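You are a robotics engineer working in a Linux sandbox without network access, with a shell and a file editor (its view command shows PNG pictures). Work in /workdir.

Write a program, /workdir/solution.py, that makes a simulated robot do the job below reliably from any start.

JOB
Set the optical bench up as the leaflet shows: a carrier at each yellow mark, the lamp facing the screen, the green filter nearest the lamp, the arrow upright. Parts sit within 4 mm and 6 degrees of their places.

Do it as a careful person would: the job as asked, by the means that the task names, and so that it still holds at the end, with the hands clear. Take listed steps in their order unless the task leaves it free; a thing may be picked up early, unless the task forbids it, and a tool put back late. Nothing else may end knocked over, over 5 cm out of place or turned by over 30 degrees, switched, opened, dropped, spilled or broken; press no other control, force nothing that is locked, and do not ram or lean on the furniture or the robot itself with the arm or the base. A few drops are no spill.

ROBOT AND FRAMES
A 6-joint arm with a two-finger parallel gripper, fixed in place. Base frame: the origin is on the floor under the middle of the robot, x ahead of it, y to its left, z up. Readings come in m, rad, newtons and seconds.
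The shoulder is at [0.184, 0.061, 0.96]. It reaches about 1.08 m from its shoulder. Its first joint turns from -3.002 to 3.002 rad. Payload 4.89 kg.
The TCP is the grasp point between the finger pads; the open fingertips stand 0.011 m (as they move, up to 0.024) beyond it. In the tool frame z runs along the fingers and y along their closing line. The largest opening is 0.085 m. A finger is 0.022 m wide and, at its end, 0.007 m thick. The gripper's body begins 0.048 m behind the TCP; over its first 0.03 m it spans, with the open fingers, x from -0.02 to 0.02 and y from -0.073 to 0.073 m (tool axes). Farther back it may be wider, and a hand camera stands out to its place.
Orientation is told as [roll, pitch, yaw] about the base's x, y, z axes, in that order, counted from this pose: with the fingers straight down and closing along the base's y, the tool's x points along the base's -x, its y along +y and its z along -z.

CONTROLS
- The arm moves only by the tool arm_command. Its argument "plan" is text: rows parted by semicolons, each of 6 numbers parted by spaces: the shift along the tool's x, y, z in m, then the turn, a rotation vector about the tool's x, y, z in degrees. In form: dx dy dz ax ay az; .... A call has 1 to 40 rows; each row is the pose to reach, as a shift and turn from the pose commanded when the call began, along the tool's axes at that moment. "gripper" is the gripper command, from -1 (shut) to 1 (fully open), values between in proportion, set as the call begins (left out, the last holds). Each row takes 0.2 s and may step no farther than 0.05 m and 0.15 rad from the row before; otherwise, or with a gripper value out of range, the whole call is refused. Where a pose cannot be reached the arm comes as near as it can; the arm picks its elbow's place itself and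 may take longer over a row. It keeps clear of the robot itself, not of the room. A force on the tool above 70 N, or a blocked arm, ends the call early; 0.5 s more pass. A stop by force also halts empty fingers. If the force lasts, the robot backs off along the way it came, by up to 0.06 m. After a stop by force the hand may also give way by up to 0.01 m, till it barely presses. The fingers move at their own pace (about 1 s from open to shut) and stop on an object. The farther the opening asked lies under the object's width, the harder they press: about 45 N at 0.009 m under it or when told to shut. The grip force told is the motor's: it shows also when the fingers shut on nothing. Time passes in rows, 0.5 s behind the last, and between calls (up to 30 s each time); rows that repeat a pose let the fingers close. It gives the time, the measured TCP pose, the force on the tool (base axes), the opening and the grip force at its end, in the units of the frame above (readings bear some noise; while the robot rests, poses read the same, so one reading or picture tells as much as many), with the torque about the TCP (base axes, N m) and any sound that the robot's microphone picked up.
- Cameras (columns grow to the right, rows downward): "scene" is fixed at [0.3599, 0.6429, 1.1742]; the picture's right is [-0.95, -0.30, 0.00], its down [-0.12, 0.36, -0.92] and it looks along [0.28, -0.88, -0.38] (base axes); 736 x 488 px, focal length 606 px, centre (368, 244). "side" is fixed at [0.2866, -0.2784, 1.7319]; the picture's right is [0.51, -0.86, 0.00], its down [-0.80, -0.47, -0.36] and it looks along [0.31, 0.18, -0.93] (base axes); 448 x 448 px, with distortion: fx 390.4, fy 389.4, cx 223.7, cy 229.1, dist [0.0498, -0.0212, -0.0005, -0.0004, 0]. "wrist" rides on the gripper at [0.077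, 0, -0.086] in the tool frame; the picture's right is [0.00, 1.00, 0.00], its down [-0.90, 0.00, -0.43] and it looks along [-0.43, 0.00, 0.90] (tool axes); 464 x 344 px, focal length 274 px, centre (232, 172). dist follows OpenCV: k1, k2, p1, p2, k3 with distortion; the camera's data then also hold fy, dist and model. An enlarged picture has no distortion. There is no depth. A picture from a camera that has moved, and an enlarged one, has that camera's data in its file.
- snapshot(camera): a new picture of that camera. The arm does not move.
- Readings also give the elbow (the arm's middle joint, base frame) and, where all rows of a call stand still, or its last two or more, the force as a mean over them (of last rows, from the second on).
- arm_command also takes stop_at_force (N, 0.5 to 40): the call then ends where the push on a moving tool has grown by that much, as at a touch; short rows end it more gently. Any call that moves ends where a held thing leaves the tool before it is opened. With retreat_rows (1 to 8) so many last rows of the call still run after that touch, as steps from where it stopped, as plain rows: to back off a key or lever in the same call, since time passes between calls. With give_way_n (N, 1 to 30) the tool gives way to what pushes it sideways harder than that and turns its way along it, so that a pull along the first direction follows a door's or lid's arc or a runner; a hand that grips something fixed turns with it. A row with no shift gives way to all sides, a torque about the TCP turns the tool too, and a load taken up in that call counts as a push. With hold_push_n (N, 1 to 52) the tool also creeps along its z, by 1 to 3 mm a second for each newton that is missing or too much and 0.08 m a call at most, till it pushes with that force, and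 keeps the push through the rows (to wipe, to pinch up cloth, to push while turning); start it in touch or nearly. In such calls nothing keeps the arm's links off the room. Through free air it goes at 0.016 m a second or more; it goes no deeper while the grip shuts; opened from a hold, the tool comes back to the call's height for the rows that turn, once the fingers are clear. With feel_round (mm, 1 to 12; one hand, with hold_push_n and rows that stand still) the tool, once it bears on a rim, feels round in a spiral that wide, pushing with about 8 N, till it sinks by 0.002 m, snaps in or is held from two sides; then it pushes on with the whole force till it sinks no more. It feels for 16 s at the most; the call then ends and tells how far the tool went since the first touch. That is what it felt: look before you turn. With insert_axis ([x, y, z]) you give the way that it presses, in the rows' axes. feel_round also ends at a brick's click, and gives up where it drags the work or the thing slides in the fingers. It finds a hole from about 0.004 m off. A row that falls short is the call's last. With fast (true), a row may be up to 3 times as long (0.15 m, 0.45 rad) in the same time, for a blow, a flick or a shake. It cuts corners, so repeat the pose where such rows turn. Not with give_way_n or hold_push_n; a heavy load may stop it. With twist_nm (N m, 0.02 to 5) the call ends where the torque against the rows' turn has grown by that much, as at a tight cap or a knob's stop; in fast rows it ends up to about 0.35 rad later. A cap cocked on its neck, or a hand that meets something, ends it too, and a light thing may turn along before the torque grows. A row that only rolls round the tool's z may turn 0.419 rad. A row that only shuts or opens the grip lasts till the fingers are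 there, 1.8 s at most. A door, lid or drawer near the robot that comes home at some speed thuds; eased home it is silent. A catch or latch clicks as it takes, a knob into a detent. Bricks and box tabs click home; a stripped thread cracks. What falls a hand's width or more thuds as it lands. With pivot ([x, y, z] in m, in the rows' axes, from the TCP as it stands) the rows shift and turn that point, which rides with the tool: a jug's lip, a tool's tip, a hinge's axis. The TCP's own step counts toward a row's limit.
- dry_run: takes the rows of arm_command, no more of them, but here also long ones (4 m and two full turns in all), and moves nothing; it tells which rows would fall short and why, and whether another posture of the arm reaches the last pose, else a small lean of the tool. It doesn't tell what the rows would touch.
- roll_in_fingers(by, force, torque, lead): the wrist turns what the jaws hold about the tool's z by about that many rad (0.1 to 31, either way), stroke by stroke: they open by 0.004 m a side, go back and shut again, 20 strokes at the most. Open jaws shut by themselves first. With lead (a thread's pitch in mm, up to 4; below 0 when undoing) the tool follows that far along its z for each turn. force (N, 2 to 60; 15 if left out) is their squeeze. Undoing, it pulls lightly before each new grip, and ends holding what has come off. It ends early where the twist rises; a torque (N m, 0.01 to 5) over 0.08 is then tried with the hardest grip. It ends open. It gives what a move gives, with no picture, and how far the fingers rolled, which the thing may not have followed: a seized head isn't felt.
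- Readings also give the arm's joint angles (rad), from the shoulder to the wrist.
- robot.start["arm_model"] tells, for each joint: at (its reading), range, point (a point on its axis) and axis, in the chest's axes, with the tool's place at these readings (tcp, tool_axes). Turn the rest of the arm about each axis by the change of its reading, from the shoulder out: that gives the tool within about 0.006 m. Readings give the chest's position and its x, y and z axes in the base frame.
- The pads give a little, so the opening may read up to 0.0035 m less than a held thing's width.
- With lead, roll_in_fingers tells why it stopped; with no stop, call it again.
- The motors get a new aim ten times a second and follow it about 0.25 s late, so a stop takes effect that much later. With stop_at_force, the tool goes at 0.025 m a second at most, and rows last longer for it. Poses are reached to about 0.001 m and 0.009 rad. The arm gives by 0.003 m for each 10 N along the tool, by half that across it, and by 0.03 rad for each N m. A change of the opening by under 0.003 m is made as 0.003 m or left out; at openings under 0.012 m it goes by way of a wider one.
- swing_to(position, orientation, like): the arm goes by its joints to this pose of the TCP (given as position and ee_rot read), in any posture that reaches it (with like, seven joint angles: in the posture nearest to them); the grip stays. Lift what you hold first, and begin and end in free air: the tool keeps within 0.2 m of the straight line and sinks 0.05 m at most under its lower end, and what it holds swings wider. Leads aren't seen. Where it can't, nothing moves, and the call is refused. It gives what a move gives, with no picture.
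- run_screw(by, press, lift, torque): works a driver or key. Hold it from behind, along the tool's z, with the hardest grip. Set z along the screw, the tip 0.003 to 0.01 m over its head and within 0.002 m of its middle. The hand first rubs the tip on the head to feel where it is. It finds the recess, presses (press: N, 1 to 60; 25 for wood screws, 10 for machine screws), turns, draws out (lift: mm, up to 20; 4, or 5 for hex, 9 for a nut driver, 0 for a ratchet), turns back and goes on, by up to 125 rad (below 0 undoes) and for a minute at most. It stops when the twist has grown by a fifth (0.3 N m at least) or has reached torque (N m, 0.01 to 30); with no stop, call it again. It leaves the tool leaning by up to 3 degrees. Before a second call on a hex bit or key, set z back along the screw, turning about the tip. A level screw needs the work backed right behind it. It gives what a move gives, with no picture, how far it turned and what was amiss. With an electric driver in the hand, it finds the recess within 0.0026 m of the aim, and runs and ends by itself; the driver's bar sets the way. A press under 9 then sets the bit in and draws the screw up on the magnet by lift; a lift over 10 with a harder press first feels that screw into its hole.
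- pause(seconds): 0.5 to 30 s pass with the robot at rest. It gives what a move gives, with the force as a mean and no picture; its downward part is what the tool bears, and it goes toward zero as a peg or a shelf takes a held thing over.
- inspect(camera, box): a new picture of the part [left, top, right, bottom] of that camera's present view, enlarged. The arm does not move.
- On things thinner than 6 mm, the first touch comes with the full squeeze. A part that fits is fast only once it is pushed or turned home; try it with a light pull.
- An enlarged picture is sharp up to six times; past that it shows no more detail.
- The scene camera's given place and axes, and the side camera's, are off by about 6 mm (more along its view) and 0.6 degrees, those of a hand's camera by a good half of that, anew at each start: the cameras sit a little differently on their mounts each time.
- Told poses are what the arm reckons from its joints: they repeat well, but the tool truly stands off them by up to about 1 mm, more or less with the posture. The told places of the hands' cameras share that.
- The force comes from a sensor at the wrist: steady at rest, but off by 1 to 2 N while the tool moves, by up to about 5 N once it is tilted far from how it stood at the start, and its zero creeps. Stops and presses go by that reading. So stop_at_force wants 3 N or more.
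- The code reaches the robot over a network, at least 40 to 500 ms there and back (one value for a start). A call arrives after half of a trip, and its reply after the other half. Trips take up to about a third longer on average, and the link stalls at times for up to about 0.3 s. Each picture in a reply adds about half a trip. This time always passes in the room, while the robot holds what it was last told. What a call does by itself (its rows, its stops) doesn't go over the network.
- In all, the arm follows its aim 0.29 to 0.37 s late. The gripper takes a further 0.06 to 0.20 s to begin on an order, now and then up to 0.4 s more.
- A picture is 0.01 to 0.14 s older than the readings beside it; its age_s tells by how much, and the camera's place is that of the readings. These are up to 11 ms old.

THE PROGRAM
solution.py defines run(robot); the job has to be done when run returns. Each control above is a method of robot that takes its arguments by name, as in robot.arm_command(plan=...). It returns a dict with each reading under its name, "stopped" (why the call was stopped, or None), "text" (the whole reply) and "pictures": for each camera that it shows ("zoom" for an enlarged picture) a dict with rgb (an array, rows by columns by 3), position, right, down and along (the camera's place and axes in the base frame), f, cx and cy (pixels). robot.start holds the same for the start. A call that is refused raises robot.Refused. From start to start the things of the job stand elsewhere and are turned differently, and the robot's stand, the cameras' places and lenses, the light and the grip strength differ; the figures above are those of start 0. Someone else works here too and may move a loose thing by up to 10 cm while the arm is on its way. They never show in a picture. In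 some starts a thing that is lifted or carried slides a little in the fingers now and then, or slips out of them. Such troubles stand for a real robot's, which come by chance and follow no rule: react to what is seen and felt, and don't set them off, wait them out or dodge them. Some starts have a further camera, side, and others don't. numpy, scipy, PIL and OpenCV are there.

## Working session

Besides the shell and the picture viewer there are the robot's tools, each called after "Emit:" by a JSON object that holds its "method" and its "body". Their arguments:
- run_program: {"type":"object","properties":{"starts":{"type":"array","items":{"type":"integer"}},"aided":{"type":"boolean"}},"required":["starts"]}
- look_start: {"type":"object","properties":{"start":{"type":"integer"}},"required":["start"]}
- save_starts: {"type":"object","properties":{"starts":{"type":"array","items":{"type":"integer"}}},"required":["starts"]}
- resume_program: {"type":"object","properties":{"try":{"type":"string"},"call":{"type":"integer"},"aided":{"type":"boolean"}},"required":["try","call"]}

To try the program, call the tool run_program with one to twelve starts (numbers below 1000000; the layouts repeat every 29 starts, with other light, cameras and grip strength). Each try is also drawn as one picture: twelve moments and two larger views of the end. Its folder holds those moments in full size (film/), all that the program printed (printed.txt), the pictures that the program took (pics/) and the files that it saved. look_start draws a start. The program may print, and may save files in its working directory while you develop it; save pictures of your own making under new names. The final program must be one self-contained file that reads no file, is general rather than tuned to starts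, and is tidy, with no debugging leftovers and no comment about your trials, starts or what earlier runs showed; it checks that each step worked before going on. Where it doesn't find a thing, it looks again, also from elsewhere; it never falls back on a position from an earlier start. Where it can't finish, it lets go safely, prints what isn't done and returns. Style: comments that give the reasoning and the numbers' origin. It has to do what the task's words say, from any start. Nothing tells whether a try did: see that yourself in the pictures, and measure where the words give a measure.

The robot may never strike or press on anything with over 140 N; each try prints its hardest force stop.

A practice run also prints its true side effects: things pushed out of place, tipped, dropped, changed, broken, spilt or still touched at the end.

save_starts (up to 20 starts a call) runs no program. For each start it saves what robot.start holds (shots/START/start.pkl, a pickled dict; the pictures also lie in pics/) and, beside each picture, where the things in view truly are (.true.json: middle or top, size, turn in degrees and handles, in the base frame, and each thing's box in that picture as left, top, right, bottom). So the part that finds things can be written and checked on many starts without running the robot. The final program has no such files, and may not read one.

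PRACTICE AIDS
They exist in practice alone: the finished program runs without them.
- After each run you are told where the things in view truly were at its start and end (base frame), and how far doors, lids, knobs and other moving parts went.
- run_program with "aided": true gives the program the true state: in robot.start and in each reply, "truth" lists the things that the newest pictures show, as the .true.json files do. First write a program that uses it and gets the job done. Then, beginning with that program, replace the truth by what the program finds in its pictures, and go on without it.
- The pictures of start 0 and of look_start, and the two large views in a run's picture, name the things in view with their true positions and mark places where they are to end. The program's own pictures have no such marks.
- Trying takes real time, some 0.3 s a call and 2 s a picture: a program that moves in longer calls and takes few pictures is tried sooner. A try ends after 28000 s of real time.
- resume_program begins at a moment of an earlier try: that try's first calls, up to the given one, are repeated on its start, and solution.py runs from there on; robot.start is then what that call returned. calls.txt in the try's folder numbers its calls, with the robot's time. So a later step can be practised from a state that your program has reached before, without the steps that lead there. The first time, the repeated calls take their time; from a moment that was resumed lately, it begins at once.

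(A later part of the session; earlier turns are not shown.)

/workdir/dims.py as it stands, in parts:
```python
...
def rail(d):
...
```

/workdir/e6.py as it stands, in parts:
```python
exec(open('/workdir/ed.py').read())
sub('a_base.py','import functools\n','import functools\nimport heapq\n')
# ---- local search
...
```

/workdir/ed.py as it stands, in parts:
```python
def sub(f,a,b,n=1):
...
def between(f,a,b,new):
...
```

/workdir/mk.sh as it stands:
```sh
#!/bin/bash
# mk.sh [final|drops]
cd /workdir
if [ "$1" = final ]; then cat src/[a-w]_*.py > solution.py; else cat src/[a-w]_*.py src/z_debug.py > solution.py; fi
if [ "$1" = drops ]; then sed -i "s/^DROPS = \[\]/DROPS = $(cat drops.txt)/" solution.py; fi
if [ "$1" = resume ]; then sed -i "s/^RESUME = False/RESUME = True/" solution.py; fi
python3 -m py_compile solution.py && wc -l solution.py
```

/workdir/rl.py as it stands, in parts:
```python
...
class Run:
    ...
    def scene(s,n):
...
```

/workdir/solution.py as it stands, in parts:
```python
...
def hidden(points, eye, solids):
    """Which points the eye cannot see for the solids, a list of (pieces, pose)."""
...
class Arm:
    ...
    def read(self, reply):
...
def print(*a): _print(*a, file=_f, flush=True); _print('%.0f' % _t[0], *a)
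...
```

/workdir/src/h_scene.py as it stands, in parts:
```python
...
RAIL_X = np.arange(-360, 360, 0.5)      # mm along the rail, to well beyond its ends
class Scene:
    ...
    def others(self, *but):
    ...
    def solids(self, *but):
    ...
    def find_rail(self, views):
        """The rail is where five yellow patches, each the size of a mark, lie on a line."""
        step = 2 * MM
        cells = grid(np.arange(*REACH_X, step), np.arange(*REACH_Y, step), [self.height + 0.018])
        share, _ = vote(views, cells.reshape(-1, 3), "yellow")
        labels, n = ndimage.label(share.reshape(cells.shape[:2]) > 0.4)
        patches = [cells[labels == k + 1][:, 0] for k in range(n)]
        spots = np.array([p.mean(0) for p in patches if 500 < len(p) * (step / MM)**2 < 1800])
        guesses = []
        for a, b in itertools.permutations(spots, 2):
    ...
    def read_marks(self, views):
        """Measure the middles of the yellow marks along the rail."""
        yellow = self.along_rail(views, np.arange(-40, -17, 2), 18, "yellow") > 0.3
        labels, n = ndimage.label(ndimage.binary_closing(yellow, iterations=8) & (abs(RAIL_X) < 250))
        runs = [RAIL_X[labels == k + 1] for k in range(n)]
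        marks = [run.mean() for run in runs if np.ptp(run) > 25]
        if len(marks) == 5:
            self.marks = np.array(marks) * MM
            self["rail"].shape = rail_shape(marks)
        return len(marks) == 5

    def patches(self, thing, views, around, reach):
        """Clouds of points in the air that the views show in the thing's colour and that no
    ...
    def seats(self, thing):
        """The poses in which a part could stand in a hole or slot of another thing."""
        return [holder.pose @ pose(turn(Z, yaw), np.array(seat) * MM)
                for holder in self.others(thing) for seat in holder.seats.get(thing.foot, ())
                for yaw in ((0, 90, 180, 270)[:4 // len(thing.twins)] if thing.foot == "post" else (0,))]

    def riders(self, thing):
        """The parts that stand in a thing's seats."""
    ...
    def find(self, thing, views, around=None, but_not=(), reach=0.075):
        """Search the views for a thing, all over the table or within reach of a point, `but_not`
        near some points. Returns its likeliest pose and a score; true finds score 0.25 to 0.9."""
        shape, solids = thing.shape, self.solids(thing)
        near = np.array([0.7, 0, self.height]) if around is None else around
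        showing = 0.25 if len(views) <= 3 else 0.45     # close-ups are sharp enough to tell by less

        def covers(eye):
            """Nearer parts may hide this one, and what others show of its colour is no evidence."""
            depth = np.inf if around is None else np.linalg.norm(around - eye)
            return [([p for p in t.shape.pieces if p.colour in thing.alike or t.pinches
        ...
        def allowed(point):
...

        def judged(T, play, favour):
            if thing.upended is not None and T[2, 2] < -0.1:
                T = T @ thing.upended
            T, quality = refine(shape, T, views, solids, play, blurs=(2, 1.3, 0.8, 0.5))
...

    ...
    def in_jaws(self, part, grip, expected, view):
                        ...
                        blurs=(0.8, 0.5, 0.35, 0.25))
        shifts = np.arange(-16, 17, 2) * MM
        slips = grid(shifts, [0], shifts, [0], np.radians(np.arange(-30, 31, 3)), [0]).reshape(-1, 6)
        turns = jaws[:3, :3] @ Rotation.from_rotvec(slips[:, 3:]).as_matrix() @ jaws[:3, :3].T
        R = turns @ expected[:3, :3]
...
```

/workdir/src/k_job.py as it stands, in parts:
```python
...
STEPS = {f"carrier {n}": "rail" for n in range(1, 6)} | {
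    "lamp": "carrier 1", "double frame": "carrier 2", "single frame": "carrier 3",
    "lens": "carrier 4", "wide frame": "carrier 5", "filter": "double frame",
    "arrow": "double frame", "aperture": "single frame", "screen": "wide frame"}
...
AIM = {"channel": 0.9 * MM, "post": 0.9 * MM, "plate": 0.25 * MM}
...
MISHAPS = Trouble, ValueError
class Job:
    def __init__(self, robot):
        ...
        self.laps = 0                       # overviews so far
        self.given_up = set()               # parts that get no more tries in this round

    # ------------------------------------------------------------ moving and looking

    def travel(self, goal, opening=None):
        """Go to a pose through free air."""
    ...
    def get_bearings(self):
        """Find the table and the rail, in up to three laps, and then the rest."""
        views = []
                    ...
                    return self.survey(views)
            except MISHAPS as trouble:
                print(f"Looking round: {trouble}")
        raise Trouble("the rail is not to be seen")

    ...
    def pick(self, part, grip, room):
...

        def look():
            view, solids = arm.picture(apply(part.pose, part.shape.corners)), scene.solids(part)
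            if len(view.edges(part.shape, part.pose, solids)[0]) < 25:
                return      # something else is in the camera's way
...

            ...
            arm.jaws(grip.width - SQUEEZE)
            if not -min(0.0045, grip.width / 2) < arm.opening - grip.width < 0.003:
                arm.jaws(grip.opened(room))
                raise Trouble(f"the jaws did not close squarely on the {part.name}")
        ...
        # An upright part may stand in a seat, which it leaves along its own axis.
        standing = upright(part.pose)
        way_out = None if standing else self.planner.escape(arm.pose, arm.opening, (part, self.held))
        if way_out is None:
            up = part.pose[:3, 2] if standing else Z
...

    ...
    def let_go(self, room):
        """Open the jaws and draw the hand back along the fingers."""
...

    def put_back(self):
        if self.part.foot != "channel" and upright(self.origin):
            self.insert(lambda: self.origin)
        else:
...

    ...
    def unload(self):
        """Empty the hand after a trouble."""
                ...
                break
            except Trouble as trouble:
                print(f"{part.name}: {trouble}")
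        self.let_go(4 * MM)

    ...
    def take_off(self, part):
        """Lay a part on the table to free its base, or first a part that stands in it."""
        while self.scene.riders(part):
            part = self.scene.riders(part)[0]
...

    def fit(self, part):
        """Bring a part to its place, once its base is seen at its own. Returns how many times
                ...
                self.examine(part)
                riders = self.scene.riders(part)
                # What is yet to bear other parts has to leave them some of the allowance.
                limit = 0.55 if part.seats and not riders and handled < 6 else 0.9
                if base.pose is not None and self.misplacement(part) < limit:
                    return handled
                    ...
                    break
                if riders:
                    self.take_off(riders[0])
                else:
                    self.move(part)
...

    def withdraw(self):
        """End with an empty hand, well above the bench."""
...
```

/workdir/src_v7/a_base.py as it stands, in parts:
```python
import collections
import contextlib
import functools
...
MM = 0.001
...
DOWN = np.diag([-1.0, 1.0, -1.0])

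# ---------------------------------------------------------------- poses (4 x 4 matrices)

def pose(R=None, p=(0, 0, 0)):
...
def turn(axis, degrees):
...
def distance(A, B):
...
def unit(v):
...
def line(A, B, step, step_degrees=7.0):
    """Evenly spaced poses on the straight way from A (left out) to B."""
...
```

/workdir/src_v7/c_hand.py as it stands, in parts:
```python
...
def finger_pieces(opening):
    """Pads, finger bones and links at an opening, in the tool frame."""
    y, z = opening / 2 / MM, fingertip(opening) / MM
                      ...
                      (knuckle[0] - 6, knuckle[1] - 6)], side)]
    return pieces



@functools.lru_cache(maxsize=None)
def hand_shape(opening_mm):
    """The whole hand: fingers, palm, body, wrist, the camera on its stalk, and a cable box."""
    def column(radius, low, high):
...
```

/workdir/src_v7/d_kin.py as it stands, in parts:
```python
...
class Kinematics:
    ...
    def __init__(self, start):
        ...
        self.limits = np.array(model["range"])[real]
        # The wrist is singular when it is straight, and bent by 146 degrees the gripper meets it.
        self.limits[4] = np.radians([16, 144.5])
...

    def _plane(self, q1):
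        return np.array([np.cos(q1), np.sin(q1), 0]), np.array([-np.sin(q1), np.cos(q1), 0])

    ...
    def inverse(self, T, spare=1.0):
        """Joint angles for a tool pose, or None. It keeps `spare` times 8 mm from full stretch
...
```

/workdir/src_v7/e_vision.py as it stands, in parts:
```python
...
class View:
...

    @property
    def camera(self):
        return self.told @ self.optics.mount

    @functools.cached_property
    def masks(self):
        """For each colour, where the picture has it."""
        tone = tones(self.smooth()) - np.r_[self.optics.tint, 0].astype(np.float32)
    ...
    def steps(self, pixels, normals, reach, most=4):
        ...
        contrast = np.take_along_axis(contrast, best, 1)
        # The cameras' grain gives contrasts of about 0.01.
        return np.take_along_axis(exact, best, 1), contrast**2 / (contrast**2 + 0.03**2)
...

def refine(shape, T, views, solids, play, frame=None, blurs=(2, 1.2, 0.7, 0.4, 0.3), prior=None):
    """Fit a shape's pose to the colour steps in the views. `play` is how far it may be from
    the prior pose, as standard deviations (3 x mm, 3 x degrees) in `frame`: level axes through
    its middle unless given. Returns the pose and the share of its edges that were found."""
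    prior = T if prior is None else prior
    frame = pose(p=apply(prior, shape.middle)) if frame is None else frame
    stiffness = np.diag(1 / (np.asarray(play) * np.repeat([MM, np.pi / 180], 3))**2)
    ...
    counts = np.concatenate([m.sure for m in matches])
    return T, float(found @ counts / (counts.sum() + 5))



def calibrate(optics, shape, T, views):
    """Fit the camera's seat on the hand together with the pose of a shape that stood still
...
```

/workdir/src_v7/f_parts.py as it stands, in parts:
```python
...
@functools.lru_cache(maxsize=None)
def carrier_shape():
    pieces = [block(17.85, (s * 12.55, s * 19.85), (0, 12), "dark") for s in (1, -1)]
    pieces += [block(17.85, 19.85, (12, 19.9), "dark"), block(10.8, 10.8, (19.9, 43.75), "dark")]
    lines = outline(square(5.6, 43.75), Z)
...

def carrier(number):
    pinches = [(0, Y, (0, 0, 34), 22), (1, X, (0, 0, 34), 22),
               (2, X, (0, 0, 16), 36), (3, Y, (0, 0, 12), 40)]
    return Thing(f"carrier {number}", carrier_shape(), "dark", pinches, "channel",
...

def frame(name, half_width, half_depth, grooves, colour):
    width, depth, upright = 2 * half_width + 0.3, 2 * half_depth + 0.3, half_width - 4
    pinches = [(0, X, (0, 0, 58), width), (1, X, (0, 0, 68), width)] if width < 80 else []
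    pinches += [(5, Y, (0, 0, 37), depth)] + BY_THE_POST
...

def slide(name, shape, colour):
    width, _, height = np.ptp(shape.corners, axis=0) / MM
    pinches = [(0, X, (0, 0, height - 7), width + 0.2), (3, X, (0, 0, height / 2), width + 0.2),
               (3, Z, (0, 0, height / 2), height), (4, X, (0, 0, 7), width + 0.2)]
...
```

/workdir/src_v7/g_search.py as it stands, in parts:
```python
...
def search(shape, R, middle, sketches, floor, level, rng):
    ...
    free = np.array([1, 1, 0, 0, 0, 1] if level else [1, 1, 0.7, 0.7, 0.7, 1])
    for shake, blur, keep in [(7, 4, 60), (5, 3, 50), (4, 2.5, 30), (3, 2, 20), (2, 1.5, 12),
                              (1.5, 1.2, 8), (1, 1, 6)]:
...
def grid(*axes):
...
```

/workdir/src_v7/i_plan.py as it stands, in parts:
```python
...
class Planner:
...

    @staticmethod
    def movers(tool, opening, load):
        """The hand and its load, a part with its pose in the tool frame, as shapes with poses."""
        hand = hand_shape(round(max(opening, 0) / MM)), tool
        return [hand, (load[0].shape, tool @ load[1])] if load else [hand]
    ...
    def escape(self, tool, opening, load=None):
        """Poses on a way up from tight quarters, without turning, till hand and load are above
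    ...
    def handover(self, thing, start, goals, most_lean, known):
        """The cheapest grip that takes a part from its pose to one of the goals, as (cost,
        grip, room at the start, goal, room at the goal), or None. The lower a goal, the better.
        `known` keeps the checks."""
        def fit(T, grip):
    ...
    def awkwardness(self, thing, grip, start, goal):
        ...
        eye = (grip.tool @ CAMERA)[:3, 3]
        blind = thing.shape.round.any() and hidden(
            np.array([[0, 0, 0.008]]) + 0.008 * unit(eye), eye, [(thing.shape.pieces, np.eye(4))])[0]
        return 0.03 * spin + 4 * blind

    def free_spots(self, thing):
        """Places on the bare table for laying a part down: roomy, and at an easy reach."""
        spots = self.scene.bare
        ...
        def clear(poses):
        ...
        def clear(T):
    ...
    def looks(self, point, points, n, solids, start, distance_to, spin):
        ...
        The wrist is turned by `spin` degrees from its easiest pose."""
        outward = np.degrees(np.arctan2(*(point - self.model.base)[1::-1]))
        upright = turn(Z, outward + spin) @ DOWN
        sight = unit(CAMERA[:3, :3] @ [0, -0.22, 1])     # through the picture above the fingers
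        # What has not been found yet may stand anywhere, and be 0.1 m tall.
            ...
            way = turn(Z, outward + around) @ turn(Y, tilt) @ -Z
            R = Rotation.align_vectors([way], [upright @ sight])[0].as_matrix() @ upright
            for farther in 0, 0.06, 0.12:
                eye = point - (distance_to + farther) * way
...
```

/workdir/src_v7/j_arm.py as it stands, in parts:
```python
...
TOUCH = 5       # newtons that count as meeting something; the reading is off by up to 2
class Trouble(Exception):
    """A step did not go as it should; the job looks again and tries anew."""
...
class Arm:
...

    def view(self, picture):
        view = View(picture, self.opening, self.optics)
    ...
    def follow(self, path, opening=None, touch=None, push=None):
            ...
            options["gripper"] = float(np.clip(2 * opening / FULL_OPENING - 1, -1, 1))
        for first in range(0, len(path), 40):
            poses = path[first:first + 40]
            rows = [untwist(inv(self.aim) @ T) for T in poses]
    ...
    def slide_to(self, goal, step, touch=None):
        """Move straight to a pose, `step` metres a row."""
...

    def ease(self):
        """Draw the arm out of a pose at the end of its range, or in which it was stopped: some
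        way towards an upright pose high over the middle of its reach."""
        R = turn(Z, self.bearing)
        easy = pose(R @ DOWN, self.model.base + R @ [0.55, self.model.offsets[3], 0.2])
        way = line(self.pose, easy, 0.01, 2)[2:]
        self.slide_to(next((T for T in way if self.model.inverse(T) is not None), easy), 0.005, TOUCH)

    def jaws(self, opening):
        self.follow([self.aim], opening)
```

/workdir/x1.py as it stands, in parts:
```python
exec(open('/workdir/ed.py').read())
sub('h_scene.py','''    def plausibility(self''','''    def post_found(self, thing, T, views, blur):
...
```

```bash
cd /workdir && awk 'length>100 {print FILENAME": "FNR": "length": "$0}' src/[a-w]_*.py; ./mk.sh final; python3 -m pyflakes solution.py 2>&1 | head; python3 -m pycodestyle --max-line-length=100 solution.py 2>&1 | head -40; python3 - <<'EOF'
import ast,re
s=open('/workdir/solution.py').read()
t=ast.parse(s)
names=set()
for n in ast.walk(t):
    if isinstance(n,(ast.FunctionDef,ast.ClassDef)): names.add(n.name)
    if isinstance(n,ast.Name) and isinstance(n.ctx,ast.Store): names.add(n.id)
    if isinstance(n,ast.Attribute) and isinstance(n.ctx,ast.Store): names.add(n.attr)
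    if isinstance(n,ast.arg): names.add(n.arg)
loads=set()
for n in ast.walk(t):
    if isinstance(n,ast.Name) and isinstance(n.ctx,ast.Load): loads.add(n.id)
    if isinstance(n,ast.Attribute) and isinstance(n.ctx,ast.Load): loads.add(n.attr)
print(sorted(names-loads))
# unused locals per function
for f in ast.walk(t):
    if isinstance(f,ast.FunctionDef):
        st={n.id for n in ast.walk(f) if isinstance(n,ast.Name) and isinstance(n.ctx,ast.Store)}|{a.arg for a in f.args.args}
        ld={n.id for n in ast.walk(f) if isinstance(n,ast.Name) and isinstance(n.ctx,ast.Load)}
        u=st-ld-{'_','self'}
        if u: print(f.name,u)
        if not ast.get_docstring(f): print('   nodoc',f.name,f.end_lineno-f.lineno) if f.end_lineno-f.lineno>6 else None
EOF
```

```text
src/e_vision.py: 137: 101:         exact = offsets[1:-1] + 0.5 * (before - after) / np.minimum(before - 2 * here + after, -1e-6)
src/f_parts.py: 184: 102:     pinches += [(6, Y, (x, 0, z), 3) for x in (8 - width / 2, width / 2 - 8) for z in (8, height - 8)]
src/g_search.py: 146: 104:             middle += R[:, :, 0] * (1, 1, 0) * rng.permutation(noise[:, :1]) * (shape.radius / 0.03 - 1)
src/h_scene.py: 108: 101:         labels, n = ndimage.label(ndimage.binary_closing(yellow, iterations=8) & (abs(RAIL_X) < 250))
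src/h_scene.py: 172: 105:                 for yaw in ((0, 90, 180, 270)[:4 // len(thing.twins)] if thing.foot == "post" else (0,))]
src/h_scene.py: 199: 102:         flat = (thing.rests[:, 2] @ T[2, :3]).max() > 0.97 or shape.round.any() and abs(T[2, 1]) < 0.1
src/h_scene.py: 252: 101:         clouds = self.patches(thing, views, around, reach) if max(s for _, s in found) < 0.45 else []
src/h_scene.py: 279: 104:         return refine(thing.shape, thing.pose, views, self.solids(thing), play, blurs=(1.5, 1))[1] > 0.3
src/h_scene.py: 332: 101:         slips = grid(shifts, [0], shifts, [0], np.radians(np.arange(-30, 31, 3)), [0]).reshape(-1, 6)
src/i_plan.py: 206: 101:             np.array([[0, 0, 0.008]]) + 0.008 * unit(eye), eye, [(thing.shape.pieces, np.eye(4))])[0]
src/j_arm.py: 93: 103:             if np.hypot(*(self.pose - goal)[:2, 3]) > within or distance(self.pose, goal) > 3 * within:
src/j_arm.py: 102: 102:         self.slide_to(next((T for T in way if self.model.inverse(T) is not None), easy), 0.005, TOUCH)
src/k_job.py: 28: 101:         self.held = self.anchor = None      # its pose in the tool frame: now, and since it last slid
src/k_job.py: 227: 101:         way_out = None if standing else self.planner.escape(arm.pose, arm.opening, (part, self.held))
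src/k_job.py: 287: 102:         asides = [(0, 0)] * 3 + [(0, 1), (0, -1), (1, 0), (-1, 0), (1, 1), (-1, -1), (1, -1), (-1, 1)]
2310 solution.py
python3.13: No module named pyflakes
python3.13: No module named pycodestyle
['_', '__getitem__', '__init__']
   nodoc carrier_shape 7
   nodoc frame 9
   nodoc slide 9
   nodoc __init__ 7
   nodoc __init__ 36
   nodoc __init__ 15
   nodoc __init__ 11
   nodoc __init__ 8
   nodoc __init__ 12
   nodoc __init__ 20
   nodoc __init__ 8
   nodoc judged 7
   nodoc look 8
```

```bash
cd /workdir && cat ed.py; ls start0/pics; cat start0/pics/000_wrist.json | head -40
```

```text
def sub(f,a,b,n=1):
    s=open('/workdir/src/'+f).read()
    assert s.count(a)>=1,(f,a)
    open('/workdir/src/'+f,'w').write(s.replace(a,b) if n==0 else s.replace(a,b,n))
def between(f,a,b,new):
    s=open('/workdir/src/'+f).read();i=s.index(a);j=s.index(b,i) if b else len(s)
    open('/workdir/src/'+f,'w').write(s[:i]+new+s[j:])
000_scene.json
000_scene.png
000_side.json
000_side.png
000_wrist.json
000_wrist.png
{"position": [0.2711, -0.2801, 1.0749], "right": [-0.0026, 1.0, -0.0002], "down": [0.9031, 0.0024, 0.4294], "along": [0.4294, 0.0008, -0.9031], "f": 274.4, "cx": 232.0, "cy": 172.0, "age_s": 0.022}
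```

View /workdir/start0/pics/000_scene.png

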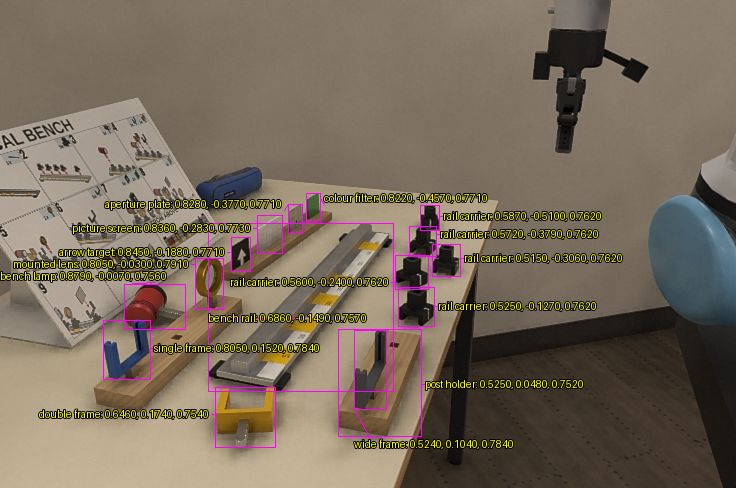

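```bash
cd /workdir && ls pics | head -30; ls runs; ls runs/001*/ runs/001*/pics | head -60
```

```text
002_start1
004_start0
005_start0
006_start0
007_start0
008_start0
009_start0
009_start15
009_start2
009_start23
009_start27
009_start30
009_start33
009_start41
009_start46
009_start48
009_start55
009_start6
010_start0
011_start0
012_start0
012_start1
012_start10
012_start11
012_start2
012_start3
012_start4
012_start5
012_start6
012_start7
012_start8
012_start9
013_start291
013_start292
013_start294
013_start307
013_start313
013_start317
014_start324
014_start327
014_start331
014_start332
014_start333
015_start333
016_start360
016_start361
016_start364
016_start366
016_start367
017_start360
018_start368
018_start369
018_start372
018_start374
018_start376
019_start595
019_start602
019_start605
019_start606
019_start608
020_start611
020_start613
020_start621
020_start623
020_start633
021_start633
022_start641
022_start644
022_start645
022_start647
022_start662
023_start595
024_start595ls: cannot access 'runs/001*/': No such file or directory
ls: cannot access 'runs/001*/pics': No such file or directory
```

```bash
cd /workdir && ls runs/002_start1 runs/002_start1/pics | head -60; ls pics | head
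```

```text
runs/002_start1:
pics

runs/002_start1/pics:
000_scene.json
000_scene.png
000_side.json
000_side.png
000_wrist.json
000_wrist.png
```

```bash
cd /workdir && ls runs/004_start0 runs/005_start0 runs/006_start0 | head -80; ls runs/004_start0/pics | wc -l; ls /tmp/*.png | head -30
```

```text
runs/004_start0:
calls.txt
film
film.png
pics
printed.txt
solution.py

runs/005_start0:
calls.txt
film
film.png
pics
printed.txt
solution.py

runs/006_start0:
calls.txt
film
film.png
pics
printed.txt
solution.py
24
/tmp/a.png
/tmp/b.png
/tmp/m0.png
/tmp/m1.png
/tmp/o0.png
/tmp/o15.png
/tmp/o2.png
/tmp/o23.png
/tmp/o27.png
/tmp/o30.png
/tmp/o33.png
/tmp/o41.png
/tmp/o46.png
/tmp/o48.png
/tmp/o55.png
/tmp/o6.png
```

```bash
cd /workdir && python3 - <<'EOF'
import glob,cv2,numpy as np
fs=sorted(glob.glob('runs/004_start0/pics/*.png'))+sorted(glob.glob('runs/005_start0/pics/*.png'))[:24]
ims=[cv2.resize(cv2.imread(f),(232,172)) for f in fs]
for i,(im,f) in enumerate(zip(ims,fs)): cv2.putText(im,f[5:8]+'/'+f.split('/')[-1][:-4],(2,12),0,0.4,(0,255,0),1)
while len(ims)%6: ims.append(ims[0]*0)
cv2.imwrite('/tmp/a.png',np.vstack([np.hstack(ims[i:i+6]) for i in range(0,len(ims),6)]))
EOF
```

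```text
(no output)
```

View /tmp/a.png

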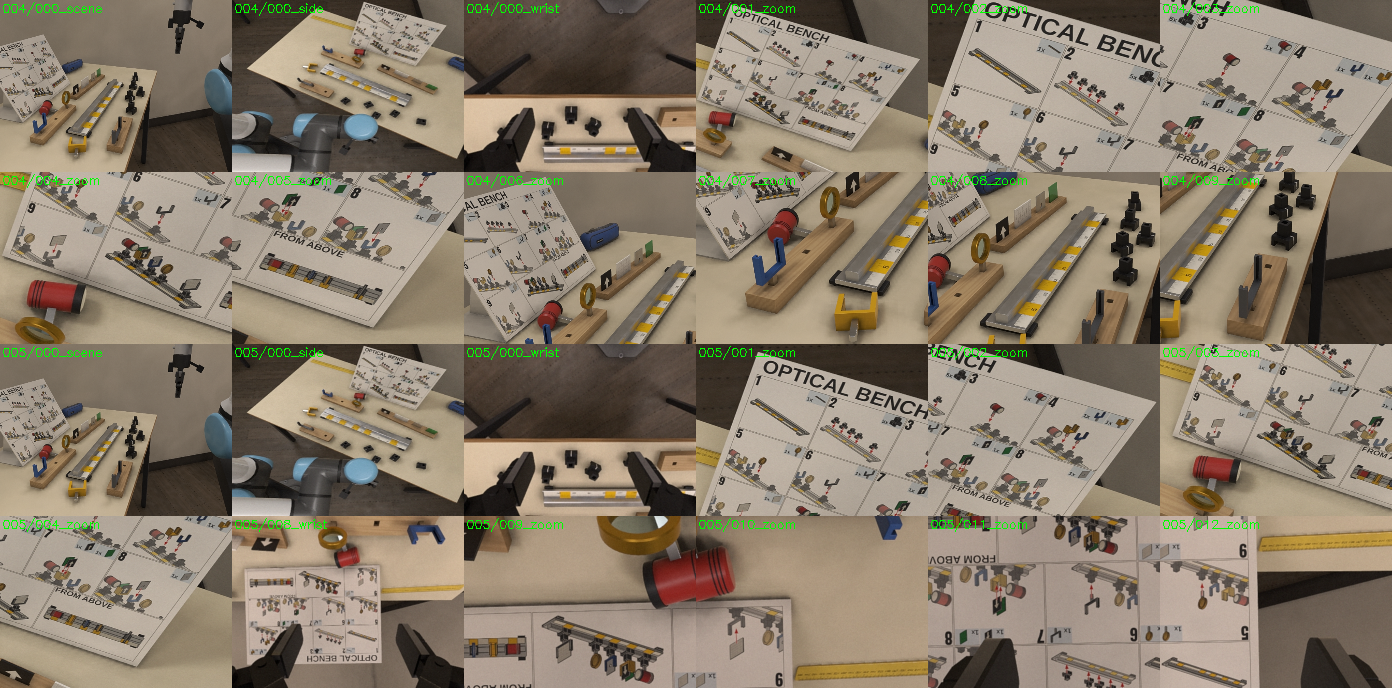

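```bash
cd /workdir && cat > /tmp/e.py <<'EOF'
exec(open('/workdir/ed.py').read())

# ---- a_base
sub('a_base.py','import collections\n','''"""Sets up the optical bench as its leaflet shows.

Only the hand camera is used: it is there at every start, and it can be brought so close that
a pixel is well under the parts' play. Each thing is modelled as a few convex solids, and is
measured by fitting the model's edges to pictures taken from several sides.

1. An overview gives the table, the rail with its marks, the camera's true seat on the hand,
   and a first pose of every other thing.
2. The parts are fitted in the leaflet's order. A part is measured from close by, gripped in a
   way that is free both where it lies and where it goes, measured again in the jaws, lowered
   into its seat until the force sensor feels it, and measured once more there. A part that
   cannot be turned upright in one go is laid on the bare table and gripped anew.
3. Whatever has slid, fallen or been moved is looked for again, and at the end all steps are
   checked once more.

Lengths are in metres, except where mm are named. Poses are 4 x 4 matrices in the base frame.
"""
import collections
''')
sub('a_base.py','poses (4 x 4 matrices)','poses')

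# ---- b_shape / c_hand / d_kin
sub('c_hand.py','''    return pieces



@functools''','''    return pieces


@functools''')
sub('c_hand.py','''    """Pads, finger bones and links at an opening, in the tool frame."""''',
'''    """Pads, finger bones and links at an opening, in the tool frame. The pads' 22 x 7 mm are
    stated; the other sizes (mm) are those of the hand's outline in pictures."""''')
sub('c_hand.py','''    """The whole hand: fingers, palm, body, wrist, the camera on its stalk, and a cable box."""''',
'''    """The whole hand, in mm: fingers, palm, body, wrist, camera, its stalk, and a cable box."""''')
sub('d_kin.py','''        # The wrist is singular when it is straight, and bent by 146 degrees the gripper meets it.''',
'''        # The wrist is singular when it is straight, and from 146 degrees on the gripper meets it.''')
sub('d_kin.py','''    def _plane(self, q1):
        return''','''    @staticmethod
    def _plane(q1):
        """The level directions along and across the plane in which the arm bends."""
        return''')

# ---- e_vision
sub('e_vision.py','''        exact = offsets[1:-1] + 0.5 * (before - after) / np.minimum(before - 2 * here + after, -1e-6)
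''','''        bend = np.minimum(before - 2 * here + after, -1e-6)
        exact = offsets[1:-1] + 0.5 * (before - after) / bend       # the top of a parabola
''')
sub('e_vision.py','''        # The cameras' grain gives contrasts of about 0.01.''','''        # Half strength is at three times the contrast of a camera's grain, which is about 0.01.''')
sub('e_vision.py','''    return T, float(found @ counts / (counts.sum() + 5))



def calibrate''','''    return T, float(found @ counts / (counts.sum() + 5))


def calibrate''')
sub('e_vision.py','''    its middle unless given. Returns the pose and the share of its edges that were found."""
    prior = T if prior is None else prior
''','''    its middle unless given. Edges are sought within each of the `blurs` (mm) in turn. Returns
    the pose and its quality: the share of the shape's edges that were found."""
    prior = T
''')
sub('e_vision.py',''', blurs=(2, 1.2, 0.7, 0.4, 0.3), prior=None):''',''', blurs=(2, 1.2, 0.7, 0.4, 0.3)):''')
sub('e_vision.py','''    the prior pose, as standard deviations (3 x mm, 3 x degrees) in `frame`: level axes through
''','''    the given pose, as standard deviations (3 x mm, 3 x degrees) in `frame`: level axes through
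''')

# ---- f_parts
sub('f_parts.py','''def carrier_shape():
''','''def carrier_shape():
    """Two legs that straddle the ridge, a deck, and a tower with a square socket."""
''')
sub('f_parts.py','''    pinches += [(6, Y, (x, 0, z), 3) for x in (8 - width / 2, width / 2 - 8) for z in (8, height - 8)]
''','''    pinches += [(6, Y, (x, 0, z), 3)
                for x in (8 - width / 2, width / 2 - 8) for z in (8, height - 8)]
''')
sub('f_parts.py','''def frame(name, half_width, half_depth, grooves, colour):
''','''def frame(name, half_width, half_depth, grooves, colour):
    """A frame is held across both uprights if the jaws span them, else by one, or by its bar."""
''')
sub('f_parts.py','''def slide(name, shape, colour):
''','''def slide(name, shape, colour):
    """A slide is best held 7 mm under its top, where the pads stay above the frame."""
''')
sub('f_parts.py','''def carrier(number):
''','''def carrier(number):
    """A carrier is best held by its tower, which keeps the fingers clear of the rail."""
''')

# ---- g_search
sub('g_search.py','''            middle += R[:, :, 0] * (1, 1, 0) * rng.permutation(noise[:, :1]) * (shape.radius / 0.03 - 1)
''','''            lengthwise = rng.permutation(noise[:, :1]) * (shape.radius / 0.03 - 1)
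            middle += R[:, :, 0] * (1, 1, 0) * lengthwise
''')
sub('g_search.py','''    for shake, blur, keep in [(7''','''    # Shake in mm, blur in a sketch's pixels; each round has 900 children.
    for shake, blur, keep in [(7''')

# ---- h_scene
sub('h_scene.py','''        labels, n = ndimage.label(ndimage.binary_closing(yellow, iterations=8) & (abs(RAIL_X) < 250))
''','''        yellow = ndimage.binary_closing(yellow, iterations=8)       # the scale is printed on them
        labels, n = ndimage.label(yellow & (abs(RAIL_X) < 250))
''')
sub('h_scene.py','''        """Measure the middles of the yellow marks along the rail."""''','''        """Measure the middles of the yellow marks, 36 mm long, along the rail."""''')
sub('h_scene.py','''        """The rail is where five yellow patches, each the size of a mark, lie on a line."""''',
'''        """The rail is where five yellow patches, each about a mark's 1100 mm2, lie on a line."""''')
sub('h_scene.py','''        return [holder.pose @ pose(turn(Z, yaw), np.array(seat) * MM)
                for holder in self.others(thing) for seat in holder.seats.get(thing.foot, ())
                for yaw in ((0, 90, 180, 270)[:4 // len(thing.twins)] if thing.foot == "post" else (0,))]
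''','''        yaws = range(0, 360 // len(thing.twins), 90) if thing.foot == "post" else [0]
        return [other.pose @ pose(turn(Z, yaw), np.array(seat) * MM) for other in self.others(thing)
                for seat in other.seats.get(thing.foot, ()) for yaw in yaws]
''')
sub('h_scene.py','''        flat = (thing.rests[:, 2] @ T[2, :3]).max() > 0.97 or shape.round.any() and abs(T[2, 1]) < 0.1
''','''        flat = ((thing.rests[:, 2] @ T[2, :3]).max() > 0.97
                or shape.round.any() and abs(T[2, 1]) < 0.1)
''')
sub('h_scene.py','''        near some points. Returns its likeliest pose and a score; true finds score 0.25 to 0.9."""''',
'''        near some points. Returns its likeliest pose and a score from 0 to about 1, in which
        edges, colour and plausibility all count."""''')
sub('h_scene.py','''        clouds = self.patches(thing, views, around, reach) if max(s for _, s in found) < 0.45 else []
        clouds = [cloud for cloud in clouds if allowed(cloud.mean(0))]
''','''        # A good fit spares the search by colour, which takes some seconds.
        sure = max(score for _, score in found) >= 0.45
        clouds = [] if sure else self.patches(thing, views, around, reach)
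        clouds = [cloud for cloud in clouds if allowed(cloud.mean(0))]
''')
sub('h_scene.py','''        def judged(T, play, favour):
''','''        def judged(T, play, favour):
            """A guess fitted to the edges, and its score."""
''')
sub('h_scene.py','''        return refine(thing.shape, thing.pose, views, self.solids(thing), play, blurs=(1.5, 1))[1] > 0.3
''','''        fit = refine(thing.shape, thing.pose, views, self.solids(thing), play, blurs=(1.5, 1))
        return fit[1] > 0.3
''')
sub('h_scene.py','''        shifts = np.arange(-16, 17, 2) * MM
        slips = grid(shifts, [0], shifts, [0], np.radians(np.arange(-30, 31, 3)), [0]).reshape(-1, 6)
''','''        # Slid farther than its deepest bite, 14 mm, it would be out of the jaws.
        shifts, angles = np.arange(-16, 17, 2) * MM, np.radians(np.arange(-30, 31, 3))
        slips = grid(shifts, [0], shifts, [0], angles, [0]).reshape(-1, 6)
''')

# ---- i_plan
sub('i_plan.py','''        blind = thing.shape.round.any() and hidden(
            np.array([[0, 0, 0.008]]) + 0.008 * unit(eye), eye, [(thing.shape.pieces, np.eye(4))])[0]
''','''        tip = np.array([[0, 0, 0.008]]) + 0.008 * unit(eye)
        blind = thing.shape.round.any() and hidden(tip, eye, [(thing.shape.pieces, np.eye(4))])[0]
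''')
sub('i_plan.py','''        grip, room at the start, goal, room at the goal), or None. The lower a goal, the better.
        `known` keeps the checks."""''','''        grip, room at the start, goal, room at the goal), or None. Costs count in ranks of a
        grip: 1 for a lean of 33 degrees or for a goal that is 5 mm higher than the lowest, and
        2 for pads tilted by 30 degrees, of which one would touch first. `known` keeps the checks."""'''.replace('''        2 for pads tilted by 30 degrees, of which one would touch first. `known` keeps the checks."""''','''        2 for a closing line that slopes by 30 degrees. `known` keeps the checks."""'''))
sub('i_plan.py','''        outward = np.degrees(np.arctan2(*(point - self.model.base)[1::-1]))
        upright = turn(Z, outward + spin) @ DOWN
''','''        outward = np.degrees(np.arctan2(*(point - self.model.base)[1::-1]))
        easiest = turn(Z, outward + spin) @ DOWN
''')
sub('i_plan.py','''            R = Rotation.align_vectors([way], [upright @ sight])[0].as_matrix() @ upright
''','''            R = Rotation.align_vectors([way], [easiest @ sight])[0].as_matrix() @ easiest
''')
sub('i_plan.py','''        """Places on the bare table for laying a part down: roomy, and at an easy reach."""''',
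'''        """Places on the bare table for laying a part down: with room for the largest part,
        which is 110 mm across, and near the middle of the arm's reach."""''')

# ---- j_arm
sub('j_arm.py','''            if np.hypot(*(self.pose - goal)[:2, 3]) > within or distance(self.pose, goal) > 3 * within:
''','''            off = (self.pose - goal)[:3, 3]
            if np.hypot(*off[:2]) > within or np.linalg.norm(off) > 3 * within:
''')
sub('j_arm.py','''    def ease(self):
        """Draw the arm out of a pose at the end of its range, or in which it was stopped: some
        way towards an upright pose high over the middle of its reach."""
        R = turn(Z, self.bearing)
        easy = pose(R @ DOWN, self.model.base + R @ [0.55, self.model.offsets[3], 0.2])
        way = line(self.pose, easy, 0.01, 2)[2:]
        self.slide_to(next((T for T in way if self.model.inverse(T) is not None), easy), 0.005, TOUCH)

    def jaws(self, opening):
''','''    def ease(self):
        """Draw the arm out of a pose at the end of its range, or in which it was stopped: some
        way towards its rest."""
        way = line(self.pose, self.rest, 0.01, 2)[2:]
        goal = next((T for T in way if self.model.inverse(T) is not None), self.rest)
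        self.slide_to(goal, 0.005, TOUCH)

    def jaws(self, opening):
        """A row that only works the grip lasts till the fingers are there."""
''')
sub('j_arm.py','''    def view(self, picture):''','''    @property
    def rest(self):
        """An upright pose high over the middle of the arm's reach, the way that it points now."""
        R = turn(Z, self.bearing)
        return pose(R @ DOWN, self.model.base + R @ [0.55, self.model.offsets[3], 0.2])

    def view(self, picture):''')
sub('j_arm.py','''        for first in range(0, len(path), 40):
''','''        for first in range(0, len(path), 40):       # the most rows that a call takes
''')

# ---- k_job
sub('k_job.py','''        self.held = self.anchor = None      # its pose in the tool frame: now, and since it last slid
''','''        self.held = self.anchor = None      # its pose in the tool frame: now, and as it last slid
''')
sub('k_job.py','''        self.given_up = set()               # parts that get no more tries in this round
''','''        self.given_up = set()               # parts that get no more tries in this round
        self.handled = dict.fromkeys(STEPS)     # what `fit` has last told of each part
''')
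sub('k_job.py','''        standing = upright(part.pose)
        way_out = None if standing else self.planner.escape(arm.pose, arm.opening, (part, self.held))
''','''        standing, load = upright(part.pose), (part, self.held)
        way_out = None if standing else self.planner.escape(arm.pose, arm.opening, load)
''')
sub('k_job.py','''        asides = [(0, 0)] * 3 + [(0, 1), (0, -1), (1, 0), (-1, 0), (1, 1), (-1, -1), (1, -1), (-1, 1)]
        for aside in np.array(asides) * 2 * AIM[part.foot]:
''','''        ring = [(0, 1), (0, -1), (1, 0), (-1, 0), (1, 1), (-1, -1), (1, -1), (-1, 1)]
        for aside in np.array([(0, 0)] * 3 + ring) * 2 * AIM[part.foot]:
''')
sub('k_job.py','''        def look():
''','''        def look():
            """Follow the part by a millimetre or so; a greater shift spoils the fit."""
''')
sub('k_job.py','''            if not -min(0.0045, grip.width / 2) < arm.opening - grip.width < 0.003:
''','''            # The pads give, so that the opening reads up to 3.5 mm under the part's width.
            if not -min(0.0045, grip.width / 2) < arm.opening - grip.width < 0.003:
''')
sub('k_job.py','''    def put_back(self):
''','''    def put_back(self):
        """Return the held part to the seat or spot that it was taken from."""
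''')
sub('k_job.py','''        """Lay a part on the table to free its base, or first a part that stands in it."""
''','''        """Lay on the table the topmost of the parts that ride on a part."""
''')
sub('k_job.py','''                riders = self.scene.riders(part)
                # What is yet to bear other parts has to leave them some of the allowance.
                limit = 0.55 if part.seats and not riders and handled < 6 else 0.9
''','''                # What is yet to bear other parts has to leave them some of the allowance.
                limit = 0.55 if part.seats and not self.scene.riders(part) and handled < 6 else 0.9
''')
sub('k_job.py','''                if riders:
                    self.take_off(riders[0])
''','''                if part.pose is None:
                    raise Trouble(f"the {part.name} is gone")
                if self.scene.riders(part):
                    self.take_off(part)
''')
between('k_job.py','    def withdraw(self):',None,'''    def assemble(self):
        """Work through the steps, then check them all again until nothing needs handling."""
        self.get_bearings()
        for _ in range(4):
            self.given_up.clear()
            for name in STEPS:
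                self.handled[name] = self.fit(self.scene[name])
            if not any(self.handled.values()):
                break

    def withdraw(self):
        """End with an empty hand, well above the bench."""
        if self.part:
            self.unload()
        self.travel(self.arm.rest)

    def run(self):
        for stage in self.assemble, self.withdraw:
            try:
                stage()
            except Exception as error:      # whatever it is, the hand has to end empty and clear
                print(f"Stopped: {error}.")
        for name, times in self.handled.items():
            if times is None:
                print(f"Not done: the {name} is not at its place.")


def run(robot):
    Job(robot).run()
''')
EOF
cp -r src src_v8 && python3 /tmp/e.py && grep -n "prior" src/*.py; ./mk.sh final; awk 'length>100 {print FILENAME": "FNR": "length": "$0}' solution.py; python3 - <<'EOF'
import re
s=open('/workdir/solution.py').read()
print([s[:m.start()].count('\n') for m in re.finditer(r'\n\n\n\n',s)])
for m in re.finditer(r'# -{20,}',s): print(repr(s[m.start()-6:m.start()]), s[m.start():s.index('\n',m.start())])
print([s[:m.start()].count('\n')+1 for m in re.finditer(r'[ \t]+\n',s)])
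EOF
```

```text
src/e_vision.py:189:    prior = T
src/e_vision.py:190:    frame = pose(p=apply(prior, shape.middle)) if frame is None else frame
src/e_vision.py:196:            g = -stiffness @ untwist(inv(frame) @ T @ inv(prior) @ frame)
2362 solution.py
[]
'0])\n\n\n' # ---------------------------------------------------------------- poses
'1)]\n\n\n' # ---------------------------------------------------------------- solid shapes
'east\n\n' # ---------------------------------------------------------------- the hand
' MM)\n\n' # ---------------------------------------------------------------- the arm's kinematics
'one\n\n\n' # ---------------------------------------------------------------- pictures
'TE)\n\n\n' # ---------------------------------------------------------------- fitting shapes to pictures
'n T\n\n\n' # ---------------------------------------------------------------- the things of the job
'gs}\n\n\n' # ---------------------------------------------------------------- searching for a shape
'-1)\n\n\n' # ---------------------------------------------------------------- what stands where
'se)\n\n\n' # ---------------------------------------------------------------- planning grips and ways
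')))\n\n\n' # ---------------------------------------------------------------- driving the arm
'ng)\n\n\n' # ---------------------------------------------------------------- the job
'\n\n    ' # ------------------------------------------------------------ moving and looking
'\n\n    ' # ------------------------------------------------------------ places
'\n\n    ' # ------------------------------------------------------------ picking and placing
[]
```

```bash
cd /workdir && cat > /tmp/e.py <<'EOF'
exec(open('/workdir/ed.py').read())
for f in 'c_hand.py','d_kin.py':
    s=open('src/'+f).read(); open('src/'+f,'w').write('\n\n'+s.lstrip('\n'))
sub('i_plan.py','''with room for the largest part,
        which is 110 mm across, and near the middle of the arm's reach."""''','''with at least 55 mm of room all
        round, about half the largest part, and near the middle of the arm's reach."""''')
sub('k_job.py','''            except Trouble as trouble:
                print(f"{part.name}: {trouble}")
        self.let_go(4 * MM)''','''            except MISHAPS as trouble:
                print(f"{part.name}: {trouble}")
        self.let_go(4 * MM)''')
EOF
python3 /tmp/e.py; ./mk.sh final; awk 'length>100' solution.py; python3 - <<'EOF'
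import re
s=open('/workdir/solution.py').read()
print([s[:m.start()].count('\n') for m in re.finditer(r'\n\n\n\n',s)])
EOF
diff <(cat src_v8/[a-w]_*.py) solution.py | grep -v '^[<>] *\("""\|#\)' | head -230; cat t17.py | head -30
```

```text
2364 solution.py
[]
0a1,17
> 
> Only the hand camera is used: it is there at every start, and it can be brought so close that
> a pixel is well under the parts' play. Each thing is modelled as a few convex solids, and is
> measured by fitting the model's edges to pictures taken from several sides.
> 
> 1. An overview gives the table, the rail with its marks, the camera's true seat on the hand,
>    and a first pose of every other thing.
> 2. The parts are fitted in the leaflet's order. A part is measured from close by, gripped in a
>    way that is free both where it lies and where it goes, measured again in the jaws, lowered
>    into its seat until the force sensor feels it, and measured once more there. A part that
>    cannot be turned upright in one go is laid on the bare table and gripped anew.
> 3. Whatever has slid, fallen or been moved is looked for again, and at the end all steps are
>    checked once more.
> 
> Lengths are in metres, except where mm are named. Poses are 4 x 4 matrices in the base frame.
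19c36
---
253a271
> 
270c288,289
---
>     stated; the other sizes (mm) are those of the hand's outline in pictures."""
291d309
< 
294c312
---
302a321
> 
315c334
---
326c345,347
<     def _plane(self, q1):
---
>     @staticmethod
>     def _plane(q1):
504c525,526
<         exact = offsets[1:-1] + 0.5 * (before - after) / np.minimum(before - 2 * here + after, -1e-6)
---
>         bend = np.minimum(before - 2 * here + after, -1e-6)
>         exact = offsets[1:-1] + 0.5 * (before - after) / bend       # the top of a parabola
507c529
---
550c572
< def refine(shape, T, views, solids, play, frame=None, blurs=(2, 1.2, 0.7, 0.4, 0.3), prior=None):
---
> def refine(shape, T, views, solids, play, frame=None, blurs=(2, 1.2, 0.7, 0.4, 0.3)):
552,554c574,577
<     the prior pose, as standard deviations (3 x mm, 3 x degrees) in `frame`: level axes through
<     its middle unless given. Returns the pose and the share of its edges that were found."""
<     prior = T if prior is None else prior
---
>     the given pose, as standard deviations (3 x mm, 3 x degrees) in `frame`: level axes through
>     its middle unless given. Edges are sought within each of the `blurs` (mm) in turn. Returns
>     the pose and its quality: the share of the shape's edges that were found."""
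>     prior = T
575d597
< 
610a633
745a769
759a784
771a797
777c803,804
<     pinches += [(6, Y, (x, 0, z), 3) for x in (8 - width / 2, width / 2 - 8) for z in (8, height - 8)]
---
>     pinches += [(6, Y, (x, 0, z), 3)
>                 for x in (8 - width / 2, width / 2 - 8) for z in (8, height - 8)]
956a984
968c996,997
<             middle += R[:, :, 0] * (1, 1, 0) * rng.permutation(noise[:, :1]) * (shape.radius / 0.03 - 1)
---
>             lengthwise = rng.permutation(noise[:, :1]) * (shape.radius / 0.03 - 1)
>             middle += R[:, :, 0] * (1, 1, 0) * lengthwise
1044c1073
---
1095c1124
---
1097c1126,1127
<         labels, n = ndimage.label(ndimage.binary_closing(yellow, iterations=8) & (abs(RAIL_X) < 250))
---
>         yellow = ndimage.binary_closing(yellow, iterations=8)       # the scale is printed on them
>         labels, n = ndimage.label(yellow & (abs(RAIL_X) < 250))
1159,1161c1189,1191
<         return [holder.pose @ pose(turn(Z, yaw), np.array(seat) * MM)
<                 for holder in self.others(thing) for seat in holder.seats.get(thing.foot, ())
<                 for yaw in ((0, 90, 180, 270)[:4 // len(thing.twins)] if thing.foot == "post" else (0,))]
---
>         yaws = range(0, 360 // len(thing.twins), 90) if thing.foot == "post" else [0]
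>         return [other.pose @ pose(turn(Z, yaw), np.array(seat) * MM) for other in self.others(thing)
>                 for seat in other.seats.get(thing.foot, ()) for yaw in yaws]
1188c1218,1219
<         flat = (thing.rests[:, 2] @ T[2, :3]).max() > 0.97 or shape.round.any() and abs(T[2, 1]) < 0.1
---
>         flat = ((thing.rests[:, 2] @ T[2, :3]).max() > 0.97
>                 or shape.round.any() and abs(T[2, 1]) < 0.1)
1205c1236,1237
<         near some points. Returns its likeliest pose and a score; true finds score 0.25 to 0.9."""
---
>         near some points. Returns its likeliest pose and a score from 0 to about 1, in which
>         edges, colour and plausibility all count."""
1226a1259
1241c1274,1276
<         clouds = self.patches(thing, views, around, reach) if max(s for _, s in found) < 0.45 else []
---
>         sure = max(score for _, score in found) >= 0.45
>         clouds = [] if sure else self.patches(thing, views, around, reach)
1268c1303,1304
<         return refine(thing.shape, thing.pose, views, self.solids(thing), play, blurs=(1.5, 1))[1] > 0.3
---
>         fit = refine(thing.shape, thing.pose, views, self.solids(thing), play, blurs=(1.5, 1))
>         return fit[1] > 0.3
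1320,1321c1356,1358
<         shifts = np.arange(-16, 17, 2) * MM
<         slips = grid(shifts, [0], shifts, [0], np.radians(np.arange(-30, 31, 3)), [0]).reshape(-1, 6)
---
>         shifts, angles = np.arange(-16, 17, 2) * MM, np.radians(np.arange(-30, 31, 3))
>         slips = grid(shifts, [0], shifts, [0], angles, [0]).reshape(-1, 6)
1506,1507c1543,1545
<         grip, room at the start, goal, room at the goal), or None. The lower a goal, the better.
<         `known` keeps the checks."""
---
>         grip, room at the start, goal, room at the goal), or None. Costs count in ranks of a
>         grip: 1 for a lean of 33 degrees or for a goal that is 5 mm higher than the lowest, and
>         2 for a closing line that slopes by 30 degrees. `known` keeps the checks."""
1553,1554c1591,1592
<         blind = thing.shape.round.any() and hidden(
<             np.array([[0, 0, 0.008]]) + 0.008 * unit(eye), eye, [(thing.shape.pieces, np.eye(4))])[0]
---
>         tip = np.array([[0, 0, 0.008]]) + 0.008 * unit(eye)
>         blind = thing.shape.round.any() and hidden(tip, eye, [(thing.shape.pieces, np.eye(4))])[0]
1558c1596,1597
---
>         round, about half the largest part, and near the middle of the arm's reach."""
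1725c1764
<         upright = turn(Z, outward + spin) @ DOWN
---
>         easiest = turn(Z, outward + spin) @ DOWN
1732c1771
<             R = Rotation.align_vectors([way], [upright @ sight])[0].as_matrix() @ upright
---
>             R = Rotation.align_vectors([way], [easiest @ sight])[0].as_matrix() @ easiest
1791a1831,1836
>     @property
>     def rest(self):
>         R = turn(Z, self.bearing)
>         return pose(R @ DOWN, self.model.base + R @ [0.55, self.model.offsets[3], 0.2])
> 
1819c1864
<         for first in range(0, len(path), 40):
---
>         for first in range(0, len(path), 40):       # the most rows that a call takes
1844c1889,1890
<             if np.hypot(*(self.pose - goal)[:2, 3]) > within or distance(self.pose, goal) > 3 * within:
---
>             off = (self.pose - goal)[:3, 3]
>             if np.hypot(*off[:2]) > within or np.linalg.norm(off) > 3 * within:
1849,1853c1895,1898
<         way towards an upright pose high over the middle of its reach."""
<         R = turn(Z, self.bearing)
<         easy = pose(R @ DOWN, self.model.base + R @ [0.55, self.model.offsets[3], 0.2])
<         way = line(self.pose, easy, 0.01, 2)[2:]
<         self.slide_to(next((T for T in way if self.model.inverse(T) is not None), easy), 0.005, TOUCH)
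---
>         way towards its rest."""
>         way = line(self.pose, self.rest, 0.01, 2)[2:]
>         goal = next((T for T in way if self.model.inverse(T) is not None), self.rest)
>         self.slide_to(goal, 0.005, TOUCH)
1855a1901
1884c1930
<         self.held = self.anchor = None      # its pose in the tool frame: now, and since it last slid
---
>         self.held = self.anchor = None      # its pose in the tool frame: now, and as it last slid
1888a1935
>         self.handled = dict.fromkeys(STEPS)     # what `fit` has last told of each part
2049a2097
2072a2121
2082,2083c2131,2132
<         standing = upright(part.pose)
<         way_out = None if standing else self.planner.escape(arm.pose, arm.opening, (part, self.held))
---
>         standing, load = upright(part.pose), (part, self.held)
>         way_out = None if standing else self.planner.escape(arm.pose, arm.opening, load)
2143,2144c2192,2193
<         asides = [(0, 0)] * 3 + [(0, 1), (0, -1), (1, 0), (-1, 0), (1, 1), (-1, -1), (1, -1), (-1, 1)]
<         for aside in np.array(asides) * 2 * AIM[part.foot]:
---
>         ring = [(0, 1), (0, -1), (1, 0), (-1, 0), (1, 1), (-1, -1), (1, -1), (-1, 1)]
>         for aside in np.array([(0, 0)] * 3 + ring) * 2 * AIM[part.foot]:
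2167a2217
2200c2250
<             except Trouble as trouble:
---
>             except MISHAPS as trouble:
2242c2292
---
2265d2314
<                 riders = self.scene.riders(part)
2267c2316
<                 limit = 0.55 if part.seats and not riders and handled < 6 else 0.9
---
>                 limit = 0.55 if part.seats and not self.scene.riders(part) and handled < 6 else 0.9
2272,2273c2321,2324
<                 if riders:
<                     self.take_off(riders[0])
---
>                 if part.pose is None:
>                     raise Trouble(f"the {part.name} is gone")
>                 if self.scene.riders(part):
>                     self.take_off(part)
2284a2336,2345
>     def assemble(self):
>         self.get_bearings()
>         for _ in range(4):
>             self.given_up.clear()
>             for name in STEPS:
>                 self.handled[name] = self.fit(self.scene[name])
>             if not any(self.handled.values()):
>                 break
> 
2289c2350
<         self.travel(self.planner.raised(self.arm.pose, self.scene.height + 0.35))
---
>         self.travel(self.arm.rest)
2292,2304c2353,2358
<         handled = dict.fromkeys(STEPS)
<         try:
<             self.get_bearings()
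<             for _ in range(4):
<                 self.given_up.clear()
<                 handled = {name: self.fit(self.scene[name]) for name in STEPS}
exec(open('rl.py').read().split("if __name__")[0])
for d in sys.argv[1:]:
    R=Run('runs/012_start'+d);S0=R.scene(22);o=Optics();o.tint=R.log[-1]['tint'];o.mount=R.log[22]['mount'].copy()
    vs=[R.view(n) for n in range(1,15)]
    for v in vs: v.optics=o
    S=Scene();S.things['rail']=S0['rail'];S.marks=S0.marks;S.find_table(vs,S0.height)
    for t in S.things.values():
        if t.pose is None:
            t0=time.time();T,s=S.find(t,vs);t.pose=T
            print(d,t.name,'%.2f'%s,t.middle,'tilt %.0f yaw %.1f'%(np.degrees(np.arccos(min(1,T[2,2]))),np.degrees(np.arctan2(T[1,0],T[0,0]))),'pl %.2f'%S.plausibility(t,T,vs,0.45),'%.1fs'%(time.time()-t0),flush=True)
```

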